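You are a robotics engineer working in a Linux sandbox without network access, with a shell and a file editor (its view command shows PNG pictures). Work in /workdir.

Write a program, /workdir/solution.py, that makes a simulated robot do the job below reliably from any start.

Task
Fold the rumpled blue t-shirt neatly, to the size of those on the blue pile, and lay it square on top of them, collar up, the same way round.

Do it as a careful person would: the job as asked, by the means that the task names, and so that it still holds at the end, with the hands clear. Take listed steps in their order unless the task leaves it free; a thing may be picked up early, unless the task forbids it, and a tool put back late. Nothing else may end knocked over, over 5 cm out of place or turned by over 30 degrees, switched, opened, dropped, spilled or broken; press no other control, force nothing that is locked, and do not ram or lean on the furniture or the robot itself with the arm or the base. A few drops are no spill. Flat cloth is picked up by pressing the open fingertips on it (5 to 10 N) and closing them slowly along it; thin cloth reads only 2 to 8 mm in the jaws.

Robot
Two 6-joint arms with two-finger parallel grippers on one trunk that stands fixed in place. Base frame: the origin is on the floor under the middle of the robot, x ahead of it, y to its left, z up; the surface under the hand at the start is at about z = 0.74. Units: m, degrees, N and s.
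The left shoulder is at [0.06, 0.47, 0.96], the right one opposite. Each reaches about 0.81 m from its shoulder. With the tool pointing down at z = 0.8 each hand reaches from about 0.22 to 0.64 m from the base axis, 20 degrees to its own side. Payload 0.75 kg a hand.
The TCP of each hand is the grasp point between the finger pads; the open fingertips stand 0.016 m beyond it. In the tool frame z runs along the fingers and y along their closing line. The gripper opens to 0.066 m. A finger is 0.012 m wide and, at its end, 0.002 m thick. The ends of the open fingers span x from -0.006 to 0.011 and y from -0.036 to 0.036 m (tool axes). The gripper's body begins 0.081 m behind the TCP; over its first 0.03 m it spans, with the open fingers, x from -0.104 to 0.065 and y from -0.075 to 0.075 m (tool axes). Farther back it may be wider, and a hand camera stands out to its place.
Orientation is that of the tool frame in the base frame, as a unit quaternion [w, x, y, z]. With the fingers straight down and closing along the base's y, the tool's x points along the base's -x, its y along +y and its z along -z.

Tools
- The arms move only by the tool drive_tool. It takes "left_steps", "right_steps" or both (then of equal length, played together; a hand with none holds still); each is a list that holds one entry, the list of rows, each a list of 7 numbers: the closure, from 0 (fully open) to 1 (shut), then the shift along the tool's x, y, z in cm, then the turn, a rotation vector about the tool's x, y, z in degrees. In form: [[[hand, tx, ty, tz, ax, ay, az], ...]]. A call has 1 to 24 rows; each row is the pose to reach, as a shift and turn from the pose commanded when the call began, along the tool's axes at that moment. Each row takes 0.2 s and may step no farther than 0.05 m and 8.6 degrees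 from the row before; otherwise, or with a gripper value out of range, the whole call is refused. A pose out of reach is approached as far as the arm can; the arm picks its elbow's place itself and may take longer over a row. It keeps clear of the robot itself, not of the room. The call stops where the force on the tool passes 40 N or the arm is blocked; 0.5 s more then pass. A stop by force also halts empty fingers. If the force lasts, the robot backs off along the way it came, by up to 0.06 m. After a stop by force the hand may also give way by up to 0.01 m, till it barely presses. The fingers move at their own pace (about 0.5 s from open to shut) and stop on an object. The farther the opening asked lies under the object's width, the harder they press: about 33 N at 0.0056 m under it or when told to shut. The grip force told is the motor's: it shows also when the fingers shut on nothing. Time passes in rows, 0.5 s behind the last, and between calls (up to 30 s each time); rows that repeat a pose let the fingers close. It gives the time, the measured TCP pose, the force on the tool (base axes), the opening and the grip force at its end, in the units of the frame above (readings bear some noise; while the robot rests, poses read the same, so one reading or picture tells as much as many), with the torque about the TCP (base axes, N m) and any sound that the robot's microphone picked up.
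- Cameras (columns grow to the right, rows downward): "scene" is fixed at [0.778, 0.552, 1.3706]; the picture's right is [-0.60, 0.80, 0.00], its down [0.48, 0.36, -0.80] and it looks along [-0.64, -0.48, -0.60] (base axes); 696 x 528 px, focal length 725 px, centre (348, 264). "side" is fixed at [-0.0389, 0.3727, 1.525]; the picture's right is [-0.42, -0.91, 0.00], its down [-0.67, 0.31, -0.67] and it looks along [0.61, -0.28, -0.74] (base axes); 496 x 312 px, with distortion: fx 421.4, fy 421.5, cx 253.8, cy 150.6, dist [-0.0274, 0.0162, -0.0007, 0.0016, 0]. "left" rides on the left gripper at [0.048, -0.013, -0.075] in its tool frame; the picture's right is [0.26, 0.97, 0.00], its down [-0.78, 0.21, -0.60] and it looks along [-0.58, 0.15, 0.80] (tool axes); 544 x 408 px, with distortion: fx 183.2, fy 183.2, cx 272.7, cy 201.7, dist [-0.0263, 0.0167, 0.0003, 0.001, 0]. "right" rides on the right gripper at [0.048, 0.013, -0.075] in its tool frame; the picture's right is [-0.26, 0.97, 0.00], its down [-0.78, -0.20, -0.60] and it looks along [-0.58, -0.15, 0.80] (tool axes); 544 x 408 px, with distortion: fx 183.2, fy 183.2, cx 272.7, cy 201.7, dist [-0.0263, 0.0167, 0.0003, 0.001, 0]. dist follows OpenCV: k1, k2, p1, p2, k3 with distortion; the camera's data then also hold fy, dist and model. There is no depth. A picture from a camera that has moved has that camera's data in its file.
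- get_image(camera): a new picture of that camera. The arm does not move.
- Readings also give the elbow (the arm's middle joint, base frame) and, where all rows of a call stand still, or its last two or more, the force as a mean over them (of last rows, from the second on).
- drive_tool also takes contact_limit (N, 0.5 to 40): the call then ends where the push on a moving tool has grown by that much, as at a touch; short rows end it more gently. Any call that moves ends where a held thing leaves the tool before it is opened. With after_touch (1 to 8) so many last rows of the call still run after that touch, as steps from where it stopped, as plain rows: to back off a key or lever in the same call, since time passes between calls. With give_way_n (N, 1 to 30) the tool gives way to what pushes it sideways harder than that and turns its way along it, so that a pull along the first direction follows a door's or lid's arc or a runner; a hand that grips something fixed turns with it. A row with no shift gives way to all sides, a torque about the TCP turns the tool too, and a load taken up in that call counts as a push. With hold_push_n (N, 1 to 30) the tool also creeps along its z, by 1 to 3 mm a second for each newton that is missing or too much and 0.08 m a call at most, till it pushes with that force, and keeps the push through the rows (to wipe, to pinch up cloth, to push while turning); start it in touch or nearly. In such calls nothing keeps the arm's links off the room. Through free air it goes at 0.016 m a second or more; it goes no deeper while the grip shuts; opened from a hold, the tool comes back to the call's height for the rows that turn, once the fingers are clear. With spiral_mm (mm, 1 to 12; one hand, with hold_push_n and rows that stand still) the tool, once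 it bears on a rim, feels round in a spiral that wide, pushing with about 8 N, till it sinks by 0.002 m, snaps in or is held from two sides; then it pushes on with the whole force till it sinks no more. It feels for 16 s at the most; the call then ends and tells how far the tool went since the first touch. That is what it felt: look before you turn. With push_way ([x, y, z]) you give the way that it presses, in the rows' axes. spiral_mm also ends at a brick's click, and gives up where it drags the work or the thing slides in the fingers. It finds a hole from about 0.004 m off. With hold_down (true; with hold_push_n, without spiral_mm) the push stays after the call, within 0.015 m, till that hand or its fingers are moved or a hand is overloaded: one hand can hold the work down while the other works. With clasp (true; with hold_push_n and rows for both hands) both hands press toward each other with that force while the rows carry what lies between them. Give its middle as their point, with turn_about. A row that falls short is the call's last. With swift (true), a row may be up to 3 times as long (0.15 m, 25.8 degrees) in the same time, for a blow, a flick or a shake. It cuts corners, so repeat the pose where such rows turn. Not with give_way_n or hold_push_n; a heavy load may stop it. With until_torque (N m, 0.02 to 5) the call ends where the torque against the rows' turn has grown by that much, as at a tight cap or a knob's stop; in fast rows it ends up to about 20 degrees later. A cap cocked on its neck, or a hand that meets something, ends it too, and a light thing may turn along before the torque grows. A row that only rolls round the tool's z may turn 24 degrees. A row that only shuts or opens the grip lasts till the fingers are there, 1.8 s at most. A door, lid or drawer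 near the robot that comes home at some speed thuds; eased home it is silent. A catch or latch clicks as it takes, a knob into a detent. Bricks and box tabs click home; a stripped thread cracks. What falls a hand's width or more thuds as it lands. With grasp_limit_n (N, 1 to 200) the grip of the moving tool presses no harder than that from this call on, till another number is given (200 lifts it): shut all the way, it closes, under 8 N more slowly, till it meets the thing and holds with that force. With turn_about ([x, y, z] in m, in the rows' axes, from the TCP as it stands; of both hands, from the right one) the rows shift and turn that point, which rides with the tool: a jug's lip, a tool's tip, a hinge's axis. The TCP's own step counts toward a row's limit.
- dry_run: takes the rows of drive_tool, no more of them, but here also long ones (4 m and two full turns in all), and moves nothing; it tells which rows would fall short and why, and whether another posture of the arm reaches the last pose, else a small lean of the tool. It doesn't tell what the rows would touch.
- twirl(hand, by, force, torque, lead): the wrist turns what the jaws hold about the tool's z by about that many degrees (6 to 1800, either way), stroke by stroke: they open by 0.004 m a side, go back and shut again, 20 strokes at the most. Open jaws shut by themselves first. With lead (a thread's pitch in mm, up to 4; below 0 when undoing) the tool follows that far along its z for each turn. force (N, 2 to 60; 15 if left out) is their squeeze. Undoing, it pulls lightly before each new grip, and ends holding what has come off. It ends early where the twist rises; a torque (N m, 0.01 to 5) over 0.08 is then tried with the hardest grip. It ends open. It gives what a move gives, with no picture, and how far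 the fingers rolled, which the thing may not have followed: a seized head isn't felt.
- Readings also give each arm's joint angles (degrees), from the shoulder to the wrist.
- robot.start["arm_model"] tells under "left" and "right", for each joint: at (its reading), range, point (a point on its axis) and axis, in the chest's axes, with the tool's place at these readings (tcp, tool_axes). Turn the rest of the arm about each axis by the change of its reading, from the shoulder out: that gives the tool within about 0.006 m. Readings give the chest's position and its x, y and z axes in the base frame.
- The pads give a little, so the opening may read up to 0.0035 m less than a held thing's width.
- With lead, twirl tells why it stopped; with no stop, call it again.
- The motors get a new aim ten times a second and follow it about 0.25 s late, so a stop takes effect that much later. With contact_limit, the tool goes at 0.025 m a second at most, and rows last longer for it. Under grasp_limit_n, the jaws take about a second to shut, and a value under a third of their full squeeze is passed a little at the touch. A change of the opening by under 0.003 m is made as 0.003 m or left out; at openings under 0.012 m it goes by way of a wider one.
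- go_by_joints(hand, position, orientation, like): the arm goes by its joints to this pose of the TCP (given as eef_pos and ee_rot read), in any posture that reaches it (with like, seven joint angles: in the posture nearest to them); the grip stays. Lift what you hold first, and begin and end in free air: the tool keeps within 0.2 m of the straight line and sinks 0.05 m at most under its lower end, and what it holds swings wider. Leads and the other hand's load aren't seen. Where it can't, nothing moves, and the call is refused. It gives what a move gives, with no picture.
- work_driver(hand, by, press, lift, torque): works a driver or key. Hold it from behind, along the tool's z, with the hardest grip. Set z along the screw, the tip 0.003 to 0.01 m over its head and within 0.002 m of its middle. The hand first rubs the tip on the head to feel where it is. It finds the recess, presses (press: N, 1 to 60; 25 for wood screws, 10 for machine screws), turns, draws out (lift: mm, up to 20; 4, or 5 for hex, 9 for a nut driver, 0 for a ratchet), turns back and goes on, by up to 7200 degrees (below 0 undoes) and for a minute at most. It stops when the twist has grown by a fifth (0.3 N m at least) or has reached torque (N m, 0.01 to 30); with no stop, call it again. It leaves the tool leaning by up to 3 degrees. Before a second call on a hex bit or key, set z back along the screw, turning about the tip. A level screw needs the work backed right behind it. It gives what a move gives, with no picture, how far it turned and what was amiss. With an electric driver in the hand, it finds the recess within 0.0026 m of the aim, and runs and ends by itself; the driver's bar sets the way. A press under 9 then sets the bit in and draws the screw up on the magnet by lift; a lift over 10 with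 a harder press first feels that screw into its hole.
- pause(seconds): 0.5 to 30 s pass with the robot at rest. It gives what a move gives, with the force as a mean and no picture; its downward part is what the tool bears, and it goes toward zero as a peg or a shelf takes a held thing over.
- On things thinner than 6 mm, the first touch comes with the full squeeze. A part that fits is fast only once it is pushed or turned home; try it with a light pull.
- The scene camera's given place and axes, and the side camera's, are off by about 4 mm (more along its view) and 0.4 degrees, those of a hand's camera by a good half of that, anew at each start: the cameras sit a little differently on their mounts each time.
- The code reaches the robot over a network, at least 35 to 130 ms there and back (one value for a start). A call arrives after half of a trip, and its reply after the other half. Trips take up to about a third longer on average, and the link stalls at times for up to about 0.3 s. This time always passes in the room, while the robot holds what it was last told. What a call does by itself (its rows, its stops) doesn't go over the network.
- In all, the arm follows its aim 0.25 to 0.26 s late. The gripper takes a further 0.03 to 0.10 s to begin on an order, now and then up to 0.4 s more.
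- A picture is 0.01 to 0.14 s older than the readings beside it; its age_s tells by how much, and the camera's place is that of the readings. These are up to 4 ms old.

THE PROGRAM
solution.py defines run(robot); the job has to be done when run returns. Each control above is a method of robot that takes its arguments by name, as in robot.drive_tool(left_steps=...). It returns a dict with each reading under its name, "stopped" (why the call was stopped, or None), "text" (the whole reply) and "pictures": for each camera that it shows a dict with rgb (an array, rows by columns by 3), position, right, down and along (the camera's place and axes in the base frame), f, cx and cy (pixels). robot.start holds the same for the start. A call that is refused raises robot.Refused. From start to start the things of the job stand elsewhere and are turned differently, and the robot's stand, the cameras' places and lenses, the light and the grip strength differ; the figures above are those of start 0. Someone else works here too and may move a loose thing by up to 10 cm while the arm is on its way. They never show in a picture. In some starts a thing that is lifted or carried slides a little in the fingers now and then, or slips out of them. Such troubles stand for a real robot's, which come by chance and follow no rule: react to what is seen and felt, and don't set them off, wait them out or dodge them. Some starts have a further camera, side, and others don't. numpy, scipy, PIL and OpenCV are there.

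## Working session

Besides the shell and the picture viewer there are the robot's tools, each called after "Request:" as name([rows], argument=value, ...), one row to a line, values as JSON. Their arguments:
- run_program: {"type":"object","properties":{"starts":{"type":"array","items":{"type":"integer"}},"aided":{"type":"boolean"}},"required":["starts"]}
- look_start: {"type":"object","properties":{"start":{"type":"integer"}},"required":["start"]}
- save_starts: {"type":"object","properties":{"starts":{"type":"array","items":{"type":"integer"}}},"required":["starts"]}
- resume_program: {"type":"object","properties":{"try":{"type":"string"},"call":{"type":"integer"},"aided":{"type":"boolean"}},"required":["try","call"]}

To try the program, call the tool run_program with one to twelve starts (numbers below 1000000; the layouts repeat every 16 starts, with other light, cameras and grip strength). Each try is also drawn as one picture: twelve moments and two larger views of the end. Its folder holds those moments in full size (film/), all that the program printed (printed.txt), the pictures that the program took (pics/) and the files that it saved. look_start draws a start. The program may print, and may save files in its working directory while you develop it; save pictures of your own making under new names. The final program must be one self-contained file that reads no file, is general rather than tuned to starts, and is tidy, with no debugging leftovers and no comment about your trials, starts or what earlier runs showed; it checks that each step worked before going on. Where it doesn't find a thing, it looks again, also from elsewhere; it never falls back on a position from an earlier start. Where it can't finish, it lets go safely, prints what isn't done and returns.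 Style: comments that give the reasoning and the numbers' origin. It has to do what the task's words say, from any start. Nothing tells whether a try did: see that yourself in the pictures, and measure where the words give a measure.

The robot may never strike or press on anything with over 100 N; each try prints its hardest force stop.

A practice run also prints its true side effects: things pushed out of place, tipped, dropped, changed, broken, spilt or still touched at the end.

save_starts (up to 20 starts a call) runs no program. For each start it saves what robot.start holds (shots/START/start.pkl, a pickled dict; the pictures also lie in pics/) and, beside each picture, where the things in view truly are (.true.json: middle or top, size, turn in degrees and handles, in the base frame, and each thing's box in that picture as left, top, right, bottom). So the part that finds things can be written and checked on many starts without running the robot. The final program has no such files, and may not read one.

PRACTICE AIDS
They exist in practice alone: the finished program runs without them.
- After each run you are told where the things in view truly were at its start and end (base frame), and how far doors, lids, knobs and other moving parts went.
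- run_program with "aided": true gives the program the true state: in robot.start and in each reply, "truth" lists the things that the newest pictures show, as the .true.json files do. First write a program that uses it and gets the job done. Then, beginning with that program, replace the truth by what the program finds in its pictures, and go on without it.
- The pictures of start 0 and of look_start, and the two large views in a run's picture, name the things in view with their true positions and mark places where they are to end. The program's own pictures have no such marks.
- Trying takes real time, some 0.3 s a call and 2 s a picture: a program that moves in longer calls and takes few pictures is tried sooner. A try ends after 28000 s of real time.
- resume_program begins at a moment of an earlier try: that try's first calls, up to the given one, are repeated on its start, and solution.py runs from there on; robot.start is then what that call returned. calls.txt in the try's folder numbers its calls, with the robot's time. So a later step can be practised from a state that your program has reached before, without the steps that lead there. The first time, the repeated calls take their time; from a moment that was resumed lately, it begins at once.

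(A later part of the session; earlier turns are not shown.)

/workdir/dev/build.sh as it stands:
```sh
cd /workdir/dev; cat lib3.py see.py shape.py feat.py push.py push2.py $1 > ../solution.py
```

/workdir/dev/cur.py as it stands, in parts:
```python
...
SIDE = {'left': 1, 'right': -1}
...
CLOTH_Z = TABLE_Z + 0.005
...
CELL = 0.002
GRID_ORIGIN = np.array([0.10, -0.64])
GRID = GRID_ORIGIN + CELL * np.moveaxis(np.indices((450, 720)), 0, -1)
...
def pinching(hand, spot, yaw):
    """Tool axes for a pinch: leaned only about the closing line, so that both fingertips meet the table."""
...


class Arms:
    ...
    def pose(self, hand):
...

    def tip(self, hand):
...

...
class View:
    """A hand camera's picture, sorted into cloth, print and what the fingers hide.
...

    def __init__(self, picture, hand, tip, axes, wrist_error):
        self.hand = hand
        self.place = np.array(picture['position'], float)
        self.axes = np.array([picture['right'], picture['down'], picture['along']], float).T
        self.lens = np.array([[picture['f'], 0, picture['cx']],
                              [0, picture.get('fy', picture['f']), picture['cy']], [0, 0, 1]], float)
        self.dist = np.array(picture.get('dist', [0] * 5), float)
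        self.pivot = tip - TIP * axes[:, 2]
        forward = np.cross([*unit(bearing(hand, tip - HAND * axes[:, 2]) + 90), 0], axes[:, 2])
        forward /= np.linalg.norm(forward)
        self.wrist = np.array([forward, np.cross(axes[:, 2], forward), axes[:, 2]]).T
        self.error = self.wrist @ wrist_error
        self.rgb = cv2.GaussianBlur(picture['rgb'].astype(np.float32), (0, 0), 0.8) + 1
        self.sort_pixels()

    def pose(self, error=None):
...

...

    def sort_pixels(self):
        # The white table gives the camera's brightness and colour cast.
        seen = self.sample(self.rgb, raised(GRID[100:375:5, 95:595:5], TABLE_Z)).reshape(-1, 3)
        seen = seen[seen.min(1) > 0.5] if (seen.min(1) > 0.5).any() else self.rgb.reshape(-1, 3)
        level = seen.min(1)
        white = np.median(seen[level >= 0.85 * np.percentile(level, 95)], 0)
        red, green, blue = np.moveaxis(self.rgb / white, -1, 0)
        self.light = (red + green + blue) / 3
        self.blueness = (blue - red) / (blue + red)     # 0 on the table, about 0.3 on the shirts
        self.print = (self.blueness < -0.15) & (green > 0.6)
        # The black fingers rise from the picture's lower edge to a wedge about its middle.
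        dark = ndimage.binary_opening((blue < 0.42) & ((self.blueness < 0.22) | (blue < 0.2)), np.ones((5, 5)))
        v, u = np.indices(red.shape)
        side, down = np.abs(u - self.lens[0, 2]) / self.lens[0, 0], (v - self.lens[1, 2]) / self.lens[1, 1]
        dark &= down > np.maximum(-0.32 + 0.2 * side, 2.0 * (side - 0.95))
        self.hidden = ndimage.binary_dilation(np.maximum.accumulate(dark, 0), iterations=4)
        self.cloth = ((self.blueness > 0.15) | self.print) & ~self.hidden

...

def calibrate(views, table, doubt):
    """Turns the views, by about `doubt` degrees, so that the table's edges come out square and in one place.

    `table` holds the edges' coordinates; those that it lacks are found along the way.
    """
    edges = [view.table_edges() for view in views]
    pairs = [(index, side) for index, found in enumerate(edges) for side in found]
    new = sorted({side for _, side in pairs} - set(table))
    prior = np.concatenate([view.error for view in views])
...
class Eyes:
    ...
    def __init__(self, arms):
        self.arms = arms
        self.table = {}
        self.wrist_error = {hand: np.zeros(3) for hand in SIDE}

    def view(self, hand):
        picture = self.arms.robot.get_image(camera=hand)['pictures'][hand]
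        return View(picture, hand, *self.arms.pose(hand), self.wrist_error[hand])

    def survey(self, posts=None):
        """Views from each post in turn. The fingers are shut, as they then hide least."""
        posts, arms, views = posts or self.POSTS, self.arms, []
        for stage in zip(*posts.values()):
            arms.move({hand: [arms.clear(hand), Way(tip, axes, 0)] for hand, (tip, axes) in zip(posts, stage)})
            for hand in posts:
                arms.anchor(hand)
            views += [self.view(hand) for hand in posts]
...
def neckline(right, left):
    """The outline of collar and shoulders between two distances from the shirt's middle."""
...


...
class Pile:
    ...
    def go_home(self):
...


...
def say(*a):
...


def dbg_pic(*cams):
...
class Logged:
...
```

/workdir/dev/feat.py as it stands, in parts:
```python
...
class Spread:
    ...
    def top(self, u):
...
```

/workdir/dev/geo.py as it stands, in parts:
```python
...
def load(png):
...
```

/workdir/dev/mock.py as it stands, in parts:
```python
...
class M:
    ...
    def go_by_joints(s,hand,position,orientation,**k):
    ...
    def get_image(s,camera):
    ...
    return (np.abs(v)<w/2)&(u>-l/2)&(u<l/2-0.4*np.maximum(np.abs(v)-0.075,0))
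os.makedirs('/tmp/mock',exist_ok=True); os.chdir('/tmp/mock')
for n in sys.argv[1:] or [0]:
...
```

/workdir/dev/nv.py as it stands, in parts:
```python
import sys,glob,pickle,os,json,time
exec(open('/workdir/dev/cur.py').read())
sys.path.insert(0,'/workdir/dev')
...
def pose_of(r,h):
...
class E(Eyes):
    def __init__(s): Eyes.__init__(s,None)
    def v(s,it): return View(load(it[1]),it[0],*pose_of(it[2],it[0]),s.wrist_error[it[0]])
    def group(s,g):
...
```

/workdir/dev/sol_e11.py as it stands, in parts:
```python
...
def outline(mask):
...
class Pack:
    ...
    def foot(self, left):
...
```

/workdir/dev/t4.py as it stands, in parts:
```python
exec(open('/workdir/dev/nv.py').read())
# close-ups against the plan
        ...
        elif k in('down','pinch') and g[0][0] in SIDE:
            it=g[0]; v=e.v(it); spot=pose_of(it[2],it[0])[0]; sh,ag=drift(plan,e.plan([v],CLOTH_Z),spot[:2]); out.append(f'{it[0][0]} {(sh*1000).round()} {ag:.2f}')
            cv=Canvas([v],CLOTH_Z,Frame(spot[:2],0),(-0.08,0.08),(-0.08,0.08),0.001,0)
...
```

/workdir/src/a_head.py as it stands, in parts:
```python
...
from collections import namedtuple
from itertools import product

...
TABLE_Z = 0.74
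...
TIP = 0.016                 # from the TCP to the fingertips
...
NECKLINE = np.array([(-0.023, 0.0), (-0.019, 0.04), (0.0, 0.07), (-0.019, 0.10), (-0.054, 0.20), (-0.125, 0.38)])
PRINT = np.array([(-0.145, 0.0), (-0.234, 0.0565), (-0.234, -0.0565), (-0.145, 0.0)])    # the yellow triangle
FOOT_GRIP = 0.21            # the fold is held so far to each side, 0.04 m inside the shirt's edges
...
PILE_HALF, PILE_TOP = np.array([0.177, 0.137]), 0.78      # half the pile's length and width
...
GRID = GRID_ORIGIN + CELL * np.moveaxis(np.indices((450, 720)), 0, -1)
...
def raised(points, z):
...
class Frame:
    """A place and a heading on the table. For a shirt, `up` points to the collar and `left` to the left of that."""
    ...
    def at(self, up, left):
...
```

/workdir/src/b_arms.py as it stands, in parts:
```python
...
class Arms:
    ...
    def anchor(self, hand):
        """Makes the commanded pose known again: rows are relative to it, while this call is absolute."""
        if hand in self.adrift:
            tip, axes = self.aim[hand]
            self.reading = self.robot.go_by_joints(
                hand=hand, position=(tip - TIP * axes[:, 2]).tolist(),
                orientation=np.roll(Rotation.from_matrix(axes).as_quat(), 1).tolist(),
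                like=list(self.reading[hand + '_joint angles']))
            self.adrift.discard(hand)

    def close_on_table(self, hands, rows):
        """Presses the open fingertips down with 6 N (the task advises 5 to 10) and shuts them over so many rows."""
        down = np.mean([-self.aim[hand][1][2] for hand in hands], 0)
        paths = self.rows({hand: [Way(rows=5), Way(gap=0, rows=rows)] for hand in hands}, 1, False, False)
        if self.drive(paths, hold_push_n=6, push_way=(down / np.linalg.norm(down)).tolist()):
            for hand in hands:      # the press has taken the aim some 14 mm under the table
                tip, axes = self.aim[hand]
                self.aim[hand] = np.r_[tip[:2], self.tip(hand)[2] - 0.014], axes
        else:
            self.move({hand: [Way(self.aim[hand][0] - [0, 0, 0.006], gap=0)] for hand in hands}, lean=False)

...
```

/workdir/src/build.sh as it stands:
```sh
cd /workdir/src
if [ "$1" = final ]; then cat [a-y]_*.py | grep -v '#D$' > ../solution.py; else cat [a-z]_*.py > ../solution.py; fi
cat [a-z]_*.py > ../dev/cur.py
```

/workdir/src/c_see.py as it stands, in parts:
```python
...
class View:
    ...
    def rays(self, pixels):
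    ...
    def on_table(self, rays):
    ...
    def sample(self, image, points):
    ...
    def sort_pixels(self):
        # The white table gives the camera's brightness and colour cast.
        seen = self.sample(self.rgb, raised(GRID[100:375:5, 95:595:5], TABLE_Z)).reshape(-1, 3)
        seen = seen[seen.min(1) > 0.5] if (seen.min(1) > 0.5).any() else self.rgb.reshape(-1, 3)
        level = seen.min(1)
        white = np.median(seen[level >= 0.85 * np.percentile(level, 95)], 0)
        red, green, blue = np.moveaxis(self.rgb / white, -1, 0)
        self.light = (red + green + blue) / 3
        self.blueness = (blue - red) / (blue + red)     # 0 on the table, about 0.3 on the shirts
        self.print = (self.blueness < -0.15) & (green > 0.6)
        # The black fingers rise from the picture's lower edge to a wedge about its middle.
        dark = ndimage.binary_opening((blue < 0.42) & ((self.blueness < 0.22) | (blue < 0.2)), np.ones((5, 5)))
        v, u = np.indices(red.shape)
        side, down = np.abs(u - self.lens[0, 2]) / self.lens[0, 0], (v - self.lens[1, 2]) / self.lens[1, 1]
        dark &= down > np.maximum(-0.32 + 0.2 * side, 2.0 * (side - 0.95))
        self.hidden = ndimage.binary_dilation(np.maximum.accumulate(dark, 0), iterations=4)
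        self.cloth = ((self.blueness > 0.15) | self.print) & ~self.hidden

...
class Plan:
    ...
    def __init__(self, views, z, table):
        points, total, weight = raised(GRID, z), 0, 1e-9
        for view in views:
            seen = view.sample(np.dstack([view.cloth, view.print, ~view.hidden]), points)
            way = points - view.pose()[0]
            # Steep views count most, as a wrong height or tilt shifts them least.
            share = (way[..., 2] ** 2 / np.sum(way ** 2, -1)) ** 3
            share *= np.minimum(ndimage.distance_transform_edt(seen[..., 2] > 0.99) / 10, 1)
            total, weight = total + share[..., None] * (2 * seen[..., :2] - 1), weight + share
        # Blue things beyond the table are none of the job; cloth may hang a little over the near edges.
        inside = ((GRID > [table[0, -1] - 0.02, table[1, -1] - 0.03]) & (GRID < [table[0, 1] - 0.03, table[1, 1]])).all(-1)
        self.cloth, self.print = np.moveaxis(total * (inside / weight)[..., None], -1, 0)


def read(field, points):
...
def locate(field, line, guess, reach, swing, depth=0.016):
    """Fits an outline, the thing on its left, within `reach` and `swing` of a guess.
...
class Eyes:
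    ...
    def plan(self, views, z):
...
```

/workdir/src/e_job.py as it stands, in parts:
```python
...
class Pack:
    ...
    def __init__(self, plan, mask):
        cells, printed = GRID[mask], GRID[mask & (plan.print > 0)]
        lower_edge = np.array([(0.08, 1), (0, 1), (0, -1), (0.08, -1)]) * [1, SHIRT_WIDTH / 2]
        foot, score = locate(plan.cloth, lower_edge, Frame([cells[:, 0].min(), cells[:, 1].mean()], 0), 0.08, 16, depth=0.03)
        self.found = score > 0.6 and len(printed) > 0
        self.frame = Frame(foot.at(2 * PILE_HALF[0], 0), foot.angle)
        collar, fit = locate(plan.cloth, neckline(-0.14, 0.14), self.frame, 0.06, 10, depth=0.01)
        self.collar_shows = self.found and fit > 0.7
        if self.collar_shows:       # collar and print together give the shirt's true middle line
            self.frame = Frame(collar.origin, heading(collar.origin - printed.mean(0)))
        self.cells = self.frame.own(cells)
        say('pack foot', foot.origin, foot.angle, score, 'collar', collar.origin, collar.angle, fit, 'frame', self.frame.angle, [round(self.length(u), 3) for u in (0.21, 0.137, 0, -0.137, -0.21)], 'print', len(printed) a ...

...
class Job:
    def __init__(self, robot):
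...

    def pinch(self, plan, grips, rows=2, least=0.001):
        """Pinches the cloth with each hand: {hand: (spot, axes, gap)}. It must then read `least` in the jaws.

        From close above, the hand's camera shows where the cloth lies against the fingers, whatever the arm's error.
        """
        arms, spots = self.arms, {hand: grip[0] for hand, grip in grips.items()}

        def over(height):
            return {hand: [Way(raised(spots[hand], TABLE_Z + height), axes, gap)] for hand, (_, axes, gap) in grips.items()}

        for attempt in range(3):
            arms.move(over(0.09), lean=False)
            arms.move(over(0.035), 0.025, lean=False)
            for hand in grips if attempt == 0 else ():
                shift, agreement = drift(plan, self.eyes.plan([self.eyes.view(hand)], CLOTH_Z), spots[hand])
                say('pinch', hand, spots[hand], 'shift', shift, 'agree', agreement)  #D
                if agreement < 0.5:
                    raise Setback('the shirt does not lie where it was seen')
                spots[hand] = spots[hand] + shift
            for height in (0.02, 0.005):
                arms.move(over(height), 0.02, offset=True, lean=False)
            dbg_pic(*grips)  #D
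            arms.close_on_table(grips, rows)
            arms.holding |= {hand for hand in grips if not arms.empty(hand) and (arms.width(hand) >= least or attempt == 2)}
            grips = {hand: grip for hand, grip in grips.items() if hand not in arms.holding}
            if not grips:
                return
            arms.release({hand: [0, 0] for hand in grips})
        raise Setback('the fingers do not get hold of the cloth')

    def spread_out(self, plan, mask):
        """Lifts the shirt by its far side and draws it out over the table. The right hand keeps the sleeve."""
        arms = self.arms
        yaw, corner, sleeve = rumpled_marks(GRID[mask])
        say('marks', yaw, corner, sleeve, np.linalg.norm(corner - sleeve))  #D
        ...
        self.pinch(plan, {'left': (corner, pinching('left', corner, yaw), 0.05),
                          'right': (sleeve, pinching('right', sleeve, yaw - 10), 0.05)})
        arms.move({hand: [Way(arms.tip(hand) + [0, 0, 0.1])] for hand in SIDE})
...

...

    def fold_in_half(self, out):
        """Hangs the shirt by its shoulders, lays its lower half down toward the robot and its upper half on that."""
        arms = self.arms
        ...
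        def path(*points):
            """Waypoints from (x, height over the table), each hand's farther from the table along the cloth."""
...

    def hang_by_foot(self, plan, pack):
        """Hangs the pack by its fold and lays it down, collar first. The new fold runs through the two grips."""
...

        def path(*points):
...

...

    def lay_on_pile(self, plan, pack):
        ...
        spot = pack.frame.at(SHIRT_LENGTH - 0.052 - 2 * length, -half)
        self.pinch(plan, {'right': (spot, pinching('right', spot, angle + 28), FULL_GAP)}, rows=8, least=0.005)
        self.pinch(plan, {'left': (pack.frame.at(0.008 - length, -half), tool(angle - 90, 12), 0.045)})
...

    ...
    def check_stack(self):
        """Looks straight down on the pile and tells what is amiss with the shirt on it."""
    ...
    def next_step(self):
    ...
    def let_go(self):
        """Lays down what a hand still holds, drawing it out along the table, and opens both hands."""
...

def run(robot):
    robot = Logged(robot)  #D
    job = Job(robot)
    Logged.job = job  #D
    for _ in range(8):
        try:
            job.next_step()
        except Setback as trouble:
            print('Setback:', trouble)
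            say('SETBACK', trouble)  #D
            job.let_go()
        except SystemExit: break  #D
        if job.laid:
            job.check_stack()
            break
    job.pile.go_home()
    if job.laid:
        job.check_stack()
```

```bash
cd /workdir; python - <<'EOF'
p='/workdir/src/c_see.py'; t=open(p).read()
t=t.replace('''        seen = self.sample(self.rgb, raised(GRID[100:375:5, 95:595:5], TABLE_Z)).reshape(-1, 3)
        seen = seen[seen.min(1) > 0.5] if (seen.min(1) > 0.5).any() else self.rgb.reshape(-1, 3)
        level = seen.min(1)
        white = np.median(seen[level >= 0.85 * np.percentile(level, 95)], 0)
''','''        v, u = np.indices(self.rgb.shape[:2])
        spots = self.on_table(self.rays(np.c_[u[::6, ::6].ravel(), v[::6, ::6].ravel()]))
        seen = self.rgb[::6, ::6].reshape(-1, 3)[(np.abs(spots - [0.58, 0.05]) < [0.3, 0.55]).all(1)]
        level = seen.min(1)
        white = np.median(seen[level >= 0.88 * np.percentile(level, 97)], 0)
''')
t=t.replace('''        v, u = np.indices(red.shape)
''','')
t=t.replace("self.cloth, self.print = np.moveaxis(total * (inside / weight)[..., None], -1, 0)","self.cloth, self.print = np.where(inside, np.moveaxis(total, -1, 0) / weight, -1)")
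open(p,'w').write(t)
p='/workdir/src/e_job.py'; t=open(p).read()
a=t.index("        self.frame = Frame(foot.at"); b=t.index("        self.cells = self.frame.own")
t=t[:a]+'''        self.frame = Frame(foot.at(2 * PILE_HALF[0], 0), foot.angle)
        front, fit = locate(plan.print, PRINT, self.frame, 0.1, 12, depth=0.008)
        self.collar_shows = fit > 0.5 and read(plan.cloth, front.at(*(neckline(-0.14, 0.14) - [0.015, 0]).T)).mean() > 0.7
        if self.collar_shows:       # the front lies flat, so its print gives the shirt's true middle line
            self.frame = front
'''+t[b:]
t=t.replace("'collar', collar.origin, collar.angle, fit, 'frame', self.frame.angle,","'front', front.origin, front.angle, fit, self.collar_shows,")
open(p,'w').write(t)
p='/workdir/src/a_head.py'; t=open(p).read()
t=t.replace("[(-0.145, 0.0), (-0.234, 0.0565), (-0.234, -0.0565), (-0.145, 0.0)]","[(-0.141, 0.0), (-0.23, 0.0565), (-0.23, -0.0565), (-0.141, 0.0)]")
open(p,'w').write(t)
EOF
bash src/build.sh; python dev/t3.py 013 4 | grep -v -E "pile|neck "; O=/workdir/dev/v2.png python dev/t4.py 012,013 12; python dev/t2.py 005 | grep -v marks | cut -c1-100
```

```text
013 s97
      pack foot [ 0.37 -0.17] -14.5 0.43840736 front [ 0.699 -0.364] -0.5 0.7658226 True [0.289, -0.0, -0.0, -0.0, -0.0] print [-0.247  0.363]
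013 s100
      pack foot [0.308 0.179] 0.0 0.90817463 front [0.673 0.204] 2.0 0.5586199 False [0.346, 0.352, 0.356, 0.352, 0.35] print [-0.195  0.022]
      pack foot [0.242 0.158] 1.0 0.9249552 front [0.595 0.198] 4.0 0.65412664 True [0.338, 0.346, 0.354, 0.363, 0.362] print [-0.202  0.001]
013 s106
      pack foot [0.348 0.187] 1.5 0.86686933 front [0.691 0.188] -0.5 0.49787262 False [0.342, 0.354, 0.356, 0.353, 0.347] print [-0.218  0.006]
      pack foot [0.266 0.162] 0.0 0.94704187 front [0.619 0.182] 3.0 0.63849413 True [0.338, 0.346, 0.353, 0.359, 0.364] print [-0.202  0.   ]
013 s108
      pack foot [0.358 0.191] 1.5 0.80553836 front [0.676 0.233] 14.5 0.49081182 False [0.361, 0.343, 0.35, 0.352, 0.358] print [-0.235 -0.013]
      pack foot [0.368 0.138] 2.0 0.5931577 front [0.666 0.153] 9.0 0.35258582 False [0.423, 0.355, 0.352, 0.417, 0.417] print [-0.253 -0.018]
013 s109
      pack foot [0.366 0.187] 0.0 0.93769383 front [0.721 0.229] 4.5 0.6590103 False [0.35, 0.352, 0.354, 0.354, 0.352] print [-0.2    0.026]
      pack foot [0.288 0.175] 1.0 0.901787 front [0.65  0.208] 5.0 0.61672235 True [0.341, 0.352, 0.366, 0.373, 0.369] print [-0.202  0.002]
013 s112
      pack foot [0.311 0.331] -12.0 0.36413607 front [0.557 0.195] -26.0 0.07756102 False [0.354, 0.387, 0.347, -0.0, -0.0] print 0
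012 s0 l [-0. -0.] 1.00 | r [-4.  6.] 0.98 | l [-0. -0.] 0.98 | l [ 8. -4.] 1.00 | l [10. -2.] 1.00 | l [16. -6.] 1.00 | r [10. -0.] 0.86 | r [30. -2.] 0.97
012 s2 l [-2. -0.] 1.00 | r [ 2. -2.] 0.98 | l [4. 6.] 1.00 | l [ 6. -2.] 1.00 | l [10. -2.] 1.00 | l [6. 2.] 0.99 | r [16.  2.] 0.92
012 s3 l [-2. -0.] 1.00 | r [-2. -2.] 0.98 | l [-0.  2.] 0.99 | l [4. 4.] 0.99 | l [20. -4.] 1.00 | l [16. -4.] 1.00 | r [18.  2.] 0.79 | r [30.  4.] 0.89 | r [30.  6.] 0.97 | l [-2. -0.] 0.99
012 s4 l [-0. -0.] 1.00 | r [ 2. -6.] 0.99 | l [ 8. -4.] 0.99 | l [ 4. -2.] 1.00 | l [-0. -2.] 1.00 | l [-0. -2.] 1.00 | r [12.  2.] 0.96
012 s5 l [-0. -2.] 1.00 | r [-2. -0.] 0.98 | l [-2. -2.] 0.99
012 s6 l [ 2. -2.] 1.00 | r [-4.  4.] 0.98 | l [2. 4.] 1.00 | l [ 8. -2.] 1.00 | l [12. -6.] 1.00 | l [10. -2.] 1.00 | r [30.  6.] 0.94 | l [ 4. -2.] 0.99
012 s7 l [-2. -2.] 0.99 | r [-6.  2.] 0.98 | l [-4.  2.] 0.99 | l [10. -6.] 0.99 | l [10. -6.] 0.98 | l [20. -8.] 0.99 | r [-0. -6.] 0.91 | r [-0.  2.] 0.92
012 s8 l [2. 4.] 0.99 | r [ 2. -0.] 0.98 | l [-2. -2.] 1.00 | l [ 4. -4.] 1.00 | l [14.  4.] 0.99 | l [18. -6.] 1.00 | l [-0.  2.] 0.97
012 s9 l [-0.  2.] 1.00 | r [-0. -2.] 0.97 | l [ 4. -2.] 1.00
012 s11 l [2. 2.] 0.99 | r [-4.  4.] 0.98 | l [-6. -4.] 0.97
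012 s14 l [4. 2.] 1.00 | r [ 2. -0.] 0.98 | l [10. -0.] 0.99 | l [ 12. -12.] 0.99 | l [8. 2.] 0.99 | l [10. -2.] 0.99 | r [26. -0.] 0.98
012 s15 l [2. 4.] 1.00 | r [-4.  4.] 0.98 | l [ 2. -6.] 1.00 | l [10. -2.] 0.99 | l [14. -2.] 1.00 | l [12. -0.] 1.00 | r [30. -0.] 0.96 | l [-4. -4.] 1.00
013 s97 l [6. 6.] 0.99 | r [-4.  2.] 0.96 | l [-6.  2.] 1.00
013 s100 l [-2. -2.] 1.00 | r [-0. -8.] 0.98 | l [-0. -4.] 1.00 | l [ -2. -10.] 0.99 | r [ 2. -6.] 1.00 | r [ 8. -0.] 0.98
013 s106 l [4. 4.] 1.00 | r [-2.  6.] 0.95 | l [6. 4.] 1.00 | l [ 4. -2.] 0.99 | r [-2. -2.] 1.00 | r [ 8. -4.] 0.92 | l [14. -0.] 0.80
013 s108 l [12.  4.] 0.99 | r [2. 4.] 0.96 | l [-2. -0.] 0.99 | l [-4.  2.] 0.95 | r [ 2. -0.] 0.98 | l [-2. -0.] 0.97
013 s109 l [-0. -0.] 0.99 | r [-2. -6.] 0.96 | l [-0. -2.] 1.00 | l [-4. -8.] 1.00 | r [-0. -2.] 1.00 | r [-30.  28.] -0.44 | l [10.  8.] 0.99
013 s112 l [ 2. -2.] 1.00 | r [-2.  4.] 0.97 | l [-0. -6.] 0.99
005 s0 {(0, -1): 0.243, (0, 1): 0.936, (1, -1): -0.5, (1, 1): 0.695} {'left': array([-1.164,  0.583,
      pile [ 0.462 -0.285] 1.5 score 0.9014071
005 s2 {(0, -1): 0.243, (0, 1): 0.947, (1, -1): -0.512, (1, 1): 0.694} {'left': array([ 0.895, -3.50
      pile [ 0.466 -0.299] 1.5 score 0.867744
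005 s3 {(0, -1): 0.24, (0, 1): 0.942, (1, -1): -0.509, (1, 1): 0.693} {'left': array([-2.261, -0.638
      pile [ 0.463 -0.297] 1.5 score 0.8803865
005 s4 {(0, -1): 0.24, (0, 1): 0.939, (1, -1): -0.552, (1, 1): 0.648} {'left': array([-0.435,  0.063
      pile [ 0.459 -0.341] 1.0 score 0.87260103
005 s5 {(0, -1): 0.24, (0, 1): 0.937, (1, -1): -0.547, (1, 1): 0.647} {'left': array([-3.775,  0.268
      pile [ 0.461 -0.338] 1.5 score 0.86983
005 s6 {(0, -1): 0.24, (0, 1): 0.936, (1, -1): -0.553, (1, 1): 0.647} {'left': array([-0.465, -0.228
      pile [ 0.458 -0.338] 1.5 score 0.8765652
005 s7 {(0, -1): 0.244, (0, 1): 0.939, (1, -1): -0.498, (1, 1): 0.696} {'left': array([-0.668,  0.26
      pile [ 0.462 -0.286] 1.5 score 0.8848243
005 s8 {(0, -1): 0.24, (0, 1): 0.938, (1, -1): -0.561, (1, 1): 0.639} {'left': array([-4.081,  1.645
      pile [ 0.459 -0.345] 1.5 score 0.85866797
005 s9 {(0, -1): 0.241, (0, 1): 0.938, (1, -1): -0.555, (1, 1): 0.642} {'left': array([ 1.12 , -0.81
      pile [ 0.461 -0.343] 1.0 score 0.8906105
005 s11 {(0, -1): 0.244, (0, 1): 0.94, (1, -1): -0.559, (1, 1): 0.638} {'left': array([-4.959,  2.25
      pile [ 0.462 -0.344] 1.0 score 0.89644736
005 s14 {(0, -1): 0.286, (0, 1): 0.982, (1, -1): -0.558, (1, 1): 0.637} {'left': array([ 3.077, -1.3
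      pile [ 0.507 -0.343] 1.0 score 0.88909996
005 s15 {(0, -1): 0.242, (0, 1): 0.934, (1, -1): -0.507, (1, 1): 0.685} {'left': array([2.593, 2.721
      pile [ 0.46  -0.292] 1.5 score 0.90058726
```

```bash
cd /workdir; python - <<'EOF'
p='/workdir/src/c_see.py'; t=open(p).read()
t=t.replace("def __init__(self, picture, hand, tip, axes, wrist_error):","def __init__(self, picture, hand, tip, axes, wrist_error, white=None):")
t=t.replace('''        self.sort_pixels()
''','''        self.white = self.table_colour() if white is None else white
        self.sort_pixels()
''')
a=t.index("    def sort_pixels(self):"); b=t.index("        self.light = ")
t=t[:a]+'''    def table_colour(self):
        """The white table gives the camera's brightness and colour cast."""
        seen = self.sample(self.rgb, raised(GRID[100:375:5, 95:595:5], TABLE_Z)).reshape(-1, 3)
        seen = seen[seen.min(1) > 0.5]
        level = seen.min(1)
        return np.median(seen[level >= 0.85 * np.percentile(level, 95)], 0)

    def sort_pixels(self):
        red, green, blue = np.moveaxis(self.rgb / self.white, -1, 0)
'''+t[b:]
t=t.replace('''        side, down = np.abs(u''','''        v, u = np.indices(red.shape)
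        side, down = np.abs(u''')
t=t.replace('''        self.wrist_error = {hand: np.zeros(3) for hand in SIDE}

    def view(self, hand):
        picture = self.arms.robot.get_image(camera=hand)['pictures'][hand]
        return View(picture, hand, *self.arms.pose(hand), self.wrist_error[hand])
''','''        self.wrist_error = {hand: np.zeros(3) for hand in SIDE}
        self.white = {}

    def view(self, hand, white=None):
        picture = self.arms.robot.get_image(camera=hand)['pictures'][hand]
        view = View(picture, hand, *self.arms.pose(hand), self.wrist_error[hand], white)
        self.white[hand] = view.white
        return view

    def close_up(self, hand):
        """A plan from low over the cloth, where too little of the table may show to give its colour."""
        return self.plan([self.view(hand, self.white[hand])], CLOTH_Z)
''')
open(p,'w').write(t)
p='/workdir/src/e_job.py'; t=open(p).read()
t=t.replace("def pinch(self, plan, grips, rows=2, least=0.001):","def pinch(self, plan, grips, flat=SIDE, rows=2, least=0.001):")
t=t.replace('''        From close above, the hand's camera shows where the cloth lies against the fingers, whatever the arm's error.
''','''        From close above, the hand's camera shows where the cloth lies against the fingers, whatever the arm's error.
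        That steers the hands that are to grip by a `flat` edge; raised edges show shifted, and serve only as a check.
''')
t=t.replace("self.eyes.plan([self.eyes.view(hand)], CLOTH_Z), spots","self.eyes.close_up(hand), spots")
t=t.replace("spots[hand] = spots[hand] + shift","spots[hand] = spots[hand] + shift * (hand in flat)")
t=t.replace("pinching('right', sleeve, yaw - 10), 0.05)})","pinching('right', sleeve, yaw - 10), 0.05)}, flat=['left'])")
t=t.replace("FULL_GAP)}, rows=8","FULL_GAP)}, flat=[], rows=8")
open(p,'w').write(t)
p='/workdir/dev/nv.py'; t=open(p).read()
t=t.replace("    def v(s,it): return View(load(it[1]),it[0],*pose_of(it[2],it[0]),s.wrist_error[it[0]])","    def v(s,it,close=False):\n        v=View(load(it[1]),it[0],*pose_of(it[2],it[0]),s.wrist_error[it[0]],s.white[it[0]] if close else None); s.white[it[0]]=v.white; return v")
open(p,'w').write(t)
p='/workdir/dev/t4.py'; t=open(p).read()
t=t.replace("v=e.v(it)","v=e.v(it,True)")
open(p,'w').write(t)
EOF
bash src/build.sh;  O=/workdir/dev/v2.png python dev/t4.py 013 12
cat > dev/mock2.py <<'EOF'
import sys,pickle,json,os,numpy as np
src=open('/workdir/dev/mock.py').read(); exec(src[:src.index("EV={}")])
os.makedirs('/tmp/mock',exist_ok=True); os.chdir('/tmp/mock')
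for n in sys.argv[1:] or ['0']:
    if os.path.exists('dbg.txt'): os.remove('dbg.txt')
    g={}; argv=sys.argv; exec(compile(open('/workdir/dev/nv.py').read().replace("exec(open('/workdir/dev/cur.py').read())",""),'nv','exec').co_consts and open('/workdir/dev/cur.py').read(),g)
    keep=g['say']; exec(open('/workdir/dev/nv.py').read().replace("exec(open('/workdir/dev/cur.py').read())",""),g); g['say']=keep
    d=g['glob'].glob(f'/workdir/runs/01[23]_start{n}')[0]; L=[x for k,x in g['events'](d) if k=='look']; e=g['E'](); V0=e.group(L[0]); V1=e.group(L[1])
    GRID,Frame,cv2=g['GRID'],g['Frame'],g['cv2']; S={'stage':0}
    def fill(img,pts): cv2.fillPoly(img,[np.round((pts-g['GRID_ORIGIN'])/0.002)[:,::-1].astype(np.int32)],1)
    class P: pass
    real_plan=g['Eyes'].plan
    def plan(self,views,z):
        job=g['Logged'].job
        if S['stage']==0: return real_plan(self,[v for v in V0 if v.hand in {w.hand for w in views}],z)
        if S['stage']==1: return real_plan(self,V1,z)
        p=P(); p.cloth=-np.ones(GRID.shape[:2],np.float32); p.print=p.cloth.copy(); f=job.pile.frame
        fill(p.cloth,f.at(*job.pile.outline.T)); fill(p.print,f.at(*(g['PRINT']+[0.177,0]).T))
        if not job.laid:
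            k=S['pack']; top=g['neckline'](-0.3,0.3); top[:,0]=np.minimum(top[:,0],0 if S['stage']>2 else -0.07)
            fill(p.cloth,k.at(*np.r_[top,[(-0.24,0.3),(-0.24,0.247),(-0.36,0.247),(-0.36,-0.247),(-0.24,-0.247),(-0.24,-0.3)]].T)); fill(p.print,k.at(*g['PRINT'].T))
        return p
    g['Eyes'].plan=plan; g['drift']=lambda *a:(np.zeros(2),1.0); g['calibrate']=lambda v,t,d:t.update(e.table)
    def view(self,hand,white=None):
        v=P(); v.hand=hand; v.wrist=np.eye(3); v.error=np.zeros(3); self.white[hand]=1; return v
    g['Eyes'].view=view
    def wrap(name,stage,dx=None):
        f=getattr(g['Job'],name)
        def w(self,*a):
            r=f(self,*a); S['stage']=stage
            if dx is not None:
                m=(self.arms.tip('left')+self.arms.tip('right'))/2; S['pack']=Frame([m[0]+dx,m[1]+(0.025 if stage==2 else 0)],0)
            return r
        setattr(g['Job'],name,w)
    wrap('spread_out',1); wrap('fold_in_half',2,0.08); wrap('hang_by_foot',3,0.332)
    m=M(int(n)%16); g['run'](m)
    print(n,'t',round(m.t,1)); print(''.join(l[:170].rstrip()+'\n' for l in open('dbg.txt') if ('!!' in l or 'SETB' in l or (os.environ.get('V') and l[0] not in ' ['))),end='')
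EOF
V=1 python dev/mock2.py 0 14
```

```text
013 s97 l [6. 4.] 0.99 | r [-4.  2.] 0.96 | l [-6. -0.] 1.00
013 s100 l [-2. -2.] 1.00 | r [-0. -8.] 0.98 | l [-0. -4.] 1.00 | l [ -2. -10.] 0.99 | r [ 2. -6.] 1.00 | r [ 6. -4.] 0.98
013 s106 l [4. 4.] 1.00 | r [-2.  6.] 0.95 | l [6. 4.] 0.99 | l [ 4. -2.] 0.99 | r [-2. -2.] 1.00 | r [10. -4.] 0.93 | l [14. -0.] 1.00
013 s108 l [12.  4.] 0.99 | r [2. 4.] 0.96 | l [-2. -0.] 0.99 | l [-4.  2.] 0.95 | r [ 2. -0.] 0.98 | l [-2. -0.] 0.98
013 s109 l [-0.  2.] 1.00 | r [-2. -4.] 0.95 | l [-0. -2.] 1.00 | l [-4. -8.] 1.00 | r [-0. -2.] 1.00 | r [ 2. -0.] 0.85 | l [10.  8.] 1.00
013 s112 l [ 2. -2.] 1.00 | r [-2.  4.] 0.97 | l [-0. -6.] 0.99
0 t 250.2
variant 7
pile [ 0.462 -0.285] 1.5 score 0.8999394
pack foot [0.292 0.209] 4.5 0.42083174 front [0.566 0.149] -9.5 0.07756102 False [0.357, 0.301, 0.23, 0.356, 0.353] print 0
marks 0.046 [0.497 0.478] [ 0.361 -0.038] 0.533
pinch left [0.495 0.472] shift [0. 0.] agree 1.0
pinch right [ 0.361 -0.038] shift [0. 0.] agree 1.0
neckline [ 0.547 -0.064] -86.0 0.7911174
pinch left [ 0.307 -0.003] shift [0. 0.] agree 1.0
half: fold 0.29 hem 0.57 upper 0.285 y {'right': -0.00913125512788332, 'left': 0.5158687448721166} out 0.235
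pile [ 0.462 -0.285] 1.5 score 0.95863855
pack foot [0.308 0.278] 0.0 0.9955789 front [0.67  0.278] 0.0 0.96439534 False [0.352, 0.352, 0.352, 0.352, 0.352] print [-0.192 -0.   ]
push (array([0.1  , 0.143]), array([ 0., -1.]), 0.06999999999999999) goal [ 0.461 -0.31 ] -68.0 limit -0.022
pile [ 0.448 -0.353] -25.894 score 0.9637013
push (array([-0.101, -0.143]), array([0., 1.]), 0.07999999999999999) goal [ 0.461 -0.31 ] -68.0 limit -0.022
pile [ 0.5   -0.294] -57.592 score 0.97274345
push (array([0.071, 0.143]), array([ 0., -1.]), 0.039999999999999994) goal [ 0.461 -0.31 ] -68.0 limit -0.022
pile [ 0.465 -0.312] -68.745 score 0.9699643
push None goal [ 0.461 -0.31 ] -68.0 limit -0.022
pile [ 0.465 -0.312] -68.745 score 0.9699643
pack foot [0.308 0.278] 0.0 0.9955789 front [0.67  0.278] 0.0 0.96439534 False [0.352, 0.352, 0.352, 0.352, 0.352] print [-0.192 -0.   ]
foot {'left': 0.008, 'right': 0.008} {'left': array([0.318, 0.488]), 'right': array([0.318, 0.068])}
pinch left [0.318 0.488] shift [0. 0.] agree 1.0
pinch right [0.318 0.068] shift [0. 0.] agree 1.0
pile [ 0.465 -0.312] -68.745 score 0.8271513
pack foot [0.274 0.157] 0.0 0.9955789 front [0.636 0.157] -0.5 0.9665656 True [0.362, 0.361, 0.36, 0.359, 0.358] print [-0.201 -0.001]
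pinch right [0.537 0.021] shift [0. 0.] agree 1.0
pinch left [0.284 0.023] shift [0. 0.] agree 1.0
span 0.255 length 0.359
laid on [ 0.465 -0.312] -68.745
stack [-0.023 -0.   ] 0.0 0.93370044
push (array([ 0.071, -0.143]), array([0., 1.]), 0.039999999999999994) goal [ 0.462 -0.285] 1.5 limit inf
pile [ 0.5   -0.294] -57.592 score 0.97274345
push (array([-0.101,  0.143]), array([ 0., -1.]), 0.07999999999999999) goal [ 0.462 -0.285] 1.5 limit inf
pile [ 0.448 -0.353] -25.894 score 0.9637013
push (array([ 0.1  , -0.143]), array([0., 1.]), 0.06999999999999999) goal [ 0.462 -0.285] 1.5 limit inf
pile [ 0.462 -0.285] 1.5 score 0.95863855
push None goal [ 0.462 -0.285] 1.5 limit inf
stack [-0.023 -0.   ] 0.0 0.9386161
14 t 255.4
variant 5
pile [ 0.505 -0.343] 1.0 score 0.8897305
pack foot [0.384 0.154] 3.5 0.41029474 front [0.657 0.089] -10.5 0.07756102 False [0.357, 0.301, 0.23, 0.358, 0.355] print 0
marks -1.14 [0.592 0.42 ] [ 0.451 -0.098] 0.536
pinch left [0.59  0.414] shift [0. 0.] agree 1.0
pinch right [ 0.451 -0.098] shift [0. 0.] agree 1.0
neckline [ 0.542 -0.061] -90.0 0.8139837
pinch left [0.307 0.017] shift [0. 0.] agree 1.0
half: fold 0.321 hem 0.601 upper 0.285 y {'right': -0.045317603946706364, 'left': 0.4796823960532936} out 0.235
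pile [ 0.505 -0.343] 1.0 score 0.9692666
pack foot [0.34  0.242] 0.0 0.9955789 front [0.702 0.242] 0.0 0.98299336 False [0.352, 0.352, 0.352, 0.352, 0.352] print [-0.193 -0.   ]
push (array([0.1  , 0.143]), array([ 0., -1.]), 0.049999999999999996) goal [ 0.478 -0.31 ] -68.0 limit -0.058
pile [ 0.497 -0.393] -18.567 score 0.96172035
push (array([-0.101, -0.143]), array([0., 1.]), 0.06) goal [ 0.478 -0.31 ] -68.0 limit -0.058
pile [ 0.527 -0.341] -42.341 score 0.96445245
push (array([ 0.183, -0.09 ]), array([-1.,  0.]), 0.049999999999999996) goal [ 0.478 -0.31 ] -68.0 limit -0.058
pile [ 0.496 -0.303] -59.951 score 0.9589869
push (array([0.1  , 0.143]), array([ 0., -1.]), 0.02) goal [ 0.478 -0.31 ] -68.0 limit -0.058
pile [ 0.478 -0.311] -67.778 score 0.9666025
push None goal [ 0.478 -0.31 ] -68.0 limit -0.058
pile [ 0.478 -0.311] -67.778 score 0.9666025
pack foot [0.34  0.242] 0.0 0.9955789 front [0.702 0.242] 0.0 0.98299336 False [0.352, 0.352, 0.352, 0.352, 0.352] print [-0.193 -0.   ]
foot {'left': 0.008, 'right': 0.008} {'left': array([0.35 , 0.452]), 'right': array([0.35 , 0.032])}
pinch left [0.35  0.452] shift [0. 0.] agree 1.0
pinch right [0.35  0.032] shift [0. 0.] agree 1.0
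pile [ 0.478 -0.311] -67.778 score 0.8069895
pack foot [0.296 0.133] 0.0 0.9955789 front [0.658 0.133] -0.5 0.9511296 True [0.362, 0.361, 0.36, 0.359, 0.358] print [-0.2   -0.001]
pinch right [ 0.559 -0.003] shift [0. 0.] agree 1.0
pinch left [ 0.306 -0.001] shift [0. 0.] agree 1.0
span 0.255 length 0.359
laid on [ 0.478 -0.311] -67.778
stack [-0.023  0.   ] 0.5 0.95256275
push (array([ 0.1  , -0.143]), array([0., 1.]), 0.06999999999999999) goal [ 0.505 -0.343] 1.0 limit inf
pile [ 0.534 -0.271] -40.384 score 0.97144
push (array([-0.13 ,  0.143]), array([ 0., -1.]), 0.07999999999999999) goal [ 0.505 -0.343] 1.0 limit inf
pile [ 0.507 -0.344] 0.315 score 0.9677598
push None goal [ 0.505 -0.343] 1.0 limit inf
stack [-0.023 -0.   ] 0.0 0.9302996
```

```bash
cd /workdir; python - <<'EOF'
p='/workdir/src/b_arms.py'; t=open(p).read()
a=t.index("        if hand in self.adrift:"); b=t.index("    def close_on_table")
t=t[:a]+'''        if hand in self.adrift:
            tip, axes = self.aim[hand]
            with suppress(self.robot.Refused):
                self.reading = self.robot.go_by_joints(
                    hand=hand, position=(tip - TIP * axes[:, 2]).tolist(),
                    orientation=np.roll(Rotation.from_matrix(axes).as_quat(), 1).tolist(),
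                    like=list(self.reading[hand + '_joint angles']))
                self.adrift.discard(hand)

'''+t[b:]
open(p,'w').write(t)
p='/workdir/src/a_head.py'; t=open(p).read()
t=t.replace("from itertools","from contextlib import suppress\nfrom itertools")
open(p,'w').write(t)
p='/workdir/src/e_job.py'; t=open(p).read()
a=t.index("def run(robot):")
t=t[:a]+'''def run(robot):
    robot = Logged(robot)  #D
    job = Job(robot)
    Logged.job = job  #D
    for _ in range(7):
        try:
            job.next_step()
        except Setback as trouble:
            print('Setback:', trouble)
            say('SETBACK', trouble)  #D
            with suppress(Setback):
                job.let_go()
        except SystemExit: break  #D
        if job.laid:
            job.check_stack()
            dbg_pic('scene', 'side')  #D
            break
    for _ in range(2):
        try:
            job.pile.go_home()
        except Setback as trouble:
            print('Setback:', trouble)
            say('SETBACK', trouble)  #D
    if job.laid:
        job.check_stack()
'''
open(p,'w').write(t)
EOF
bash src/build.sh; python dev/mock2.py 109; grep -n "joint angles" -r runs/013_start109/printed.txt | head -2; python -c "
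import pickle; l=pickle.load(open('/workdir/runs/013_start109/log.pkl','rb')); print({k:(v if k!='text' else '') for k,v in l[-3][2].items()})"
```

```text
109 t 242.4
{'stopped': None, 'text': '', 't': 252.1, 'left_eef_pos': [0.4349, 0.3074, 1.211], 'left_ee_rot': [0.168, 0.127, 0.977, 0.021], 'left_contact_force': [-9.7, 6.3, -10.4], 'left_torque': [0.06, 0.31, 0.0], 'left_gripper_width': 0.0, 'left_grasp_force': 25.6, 'left_joint angles': [27.8, 5.2, 0.0, 55.7, -9.1, 101.7, 9.7], 'left_elbow': [0.137, 0.4299, 1.253], 'right_eef_pos': [0.4337, -0.1473, 1.1961], 'right_ee_rot': [0.192, -0.128, 0.971, 0.068], 'right_contact_force': [-12.4, -10.6, -11.6], 'right_torque': [-0.14, 0.27, -0.06], 'right_gripper_width': 0.0, 'right_grasp_force': 25.3, 'right_joint angles': [43.5, 21.1, 0.0, 36.5, -6.6, 99.8, 25.9], 'right_elbow': [0.1789, -0.357, 1.218], "left joints allow a turn about the tool's z of": [180.0, -160.0], "right joints allow a turn about the tool's z of": [150.0, -200.0], 'chest position': [-0.0001, -0.0001, 0.96], 'chest axes': [[1.0, 0.0, 0.0], [0.0, 1.0, 0.0], [0.0, 0.0, 1.0]], 'truth': [{'name': 'blue t-shirt', 'centre': [0.478, -0.327, 0.801], 'corners': [[0.618, -0.2, 0.781], [0.299, -0.255, 0.791], [0.328, -0.464, 0.801], [0.651, -0.393, 0.787]], 'top_z': 0.85, 'own_corners': [[0.574, -0.369, 0.781], [0.56, -0.322, 0.802], [0.537, -0.315, 0.793], [0.464, -0.364, 0.78]], 'lies_open': 0.24, 'neck': [0.631, -0.237, 0.781]}]}
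```

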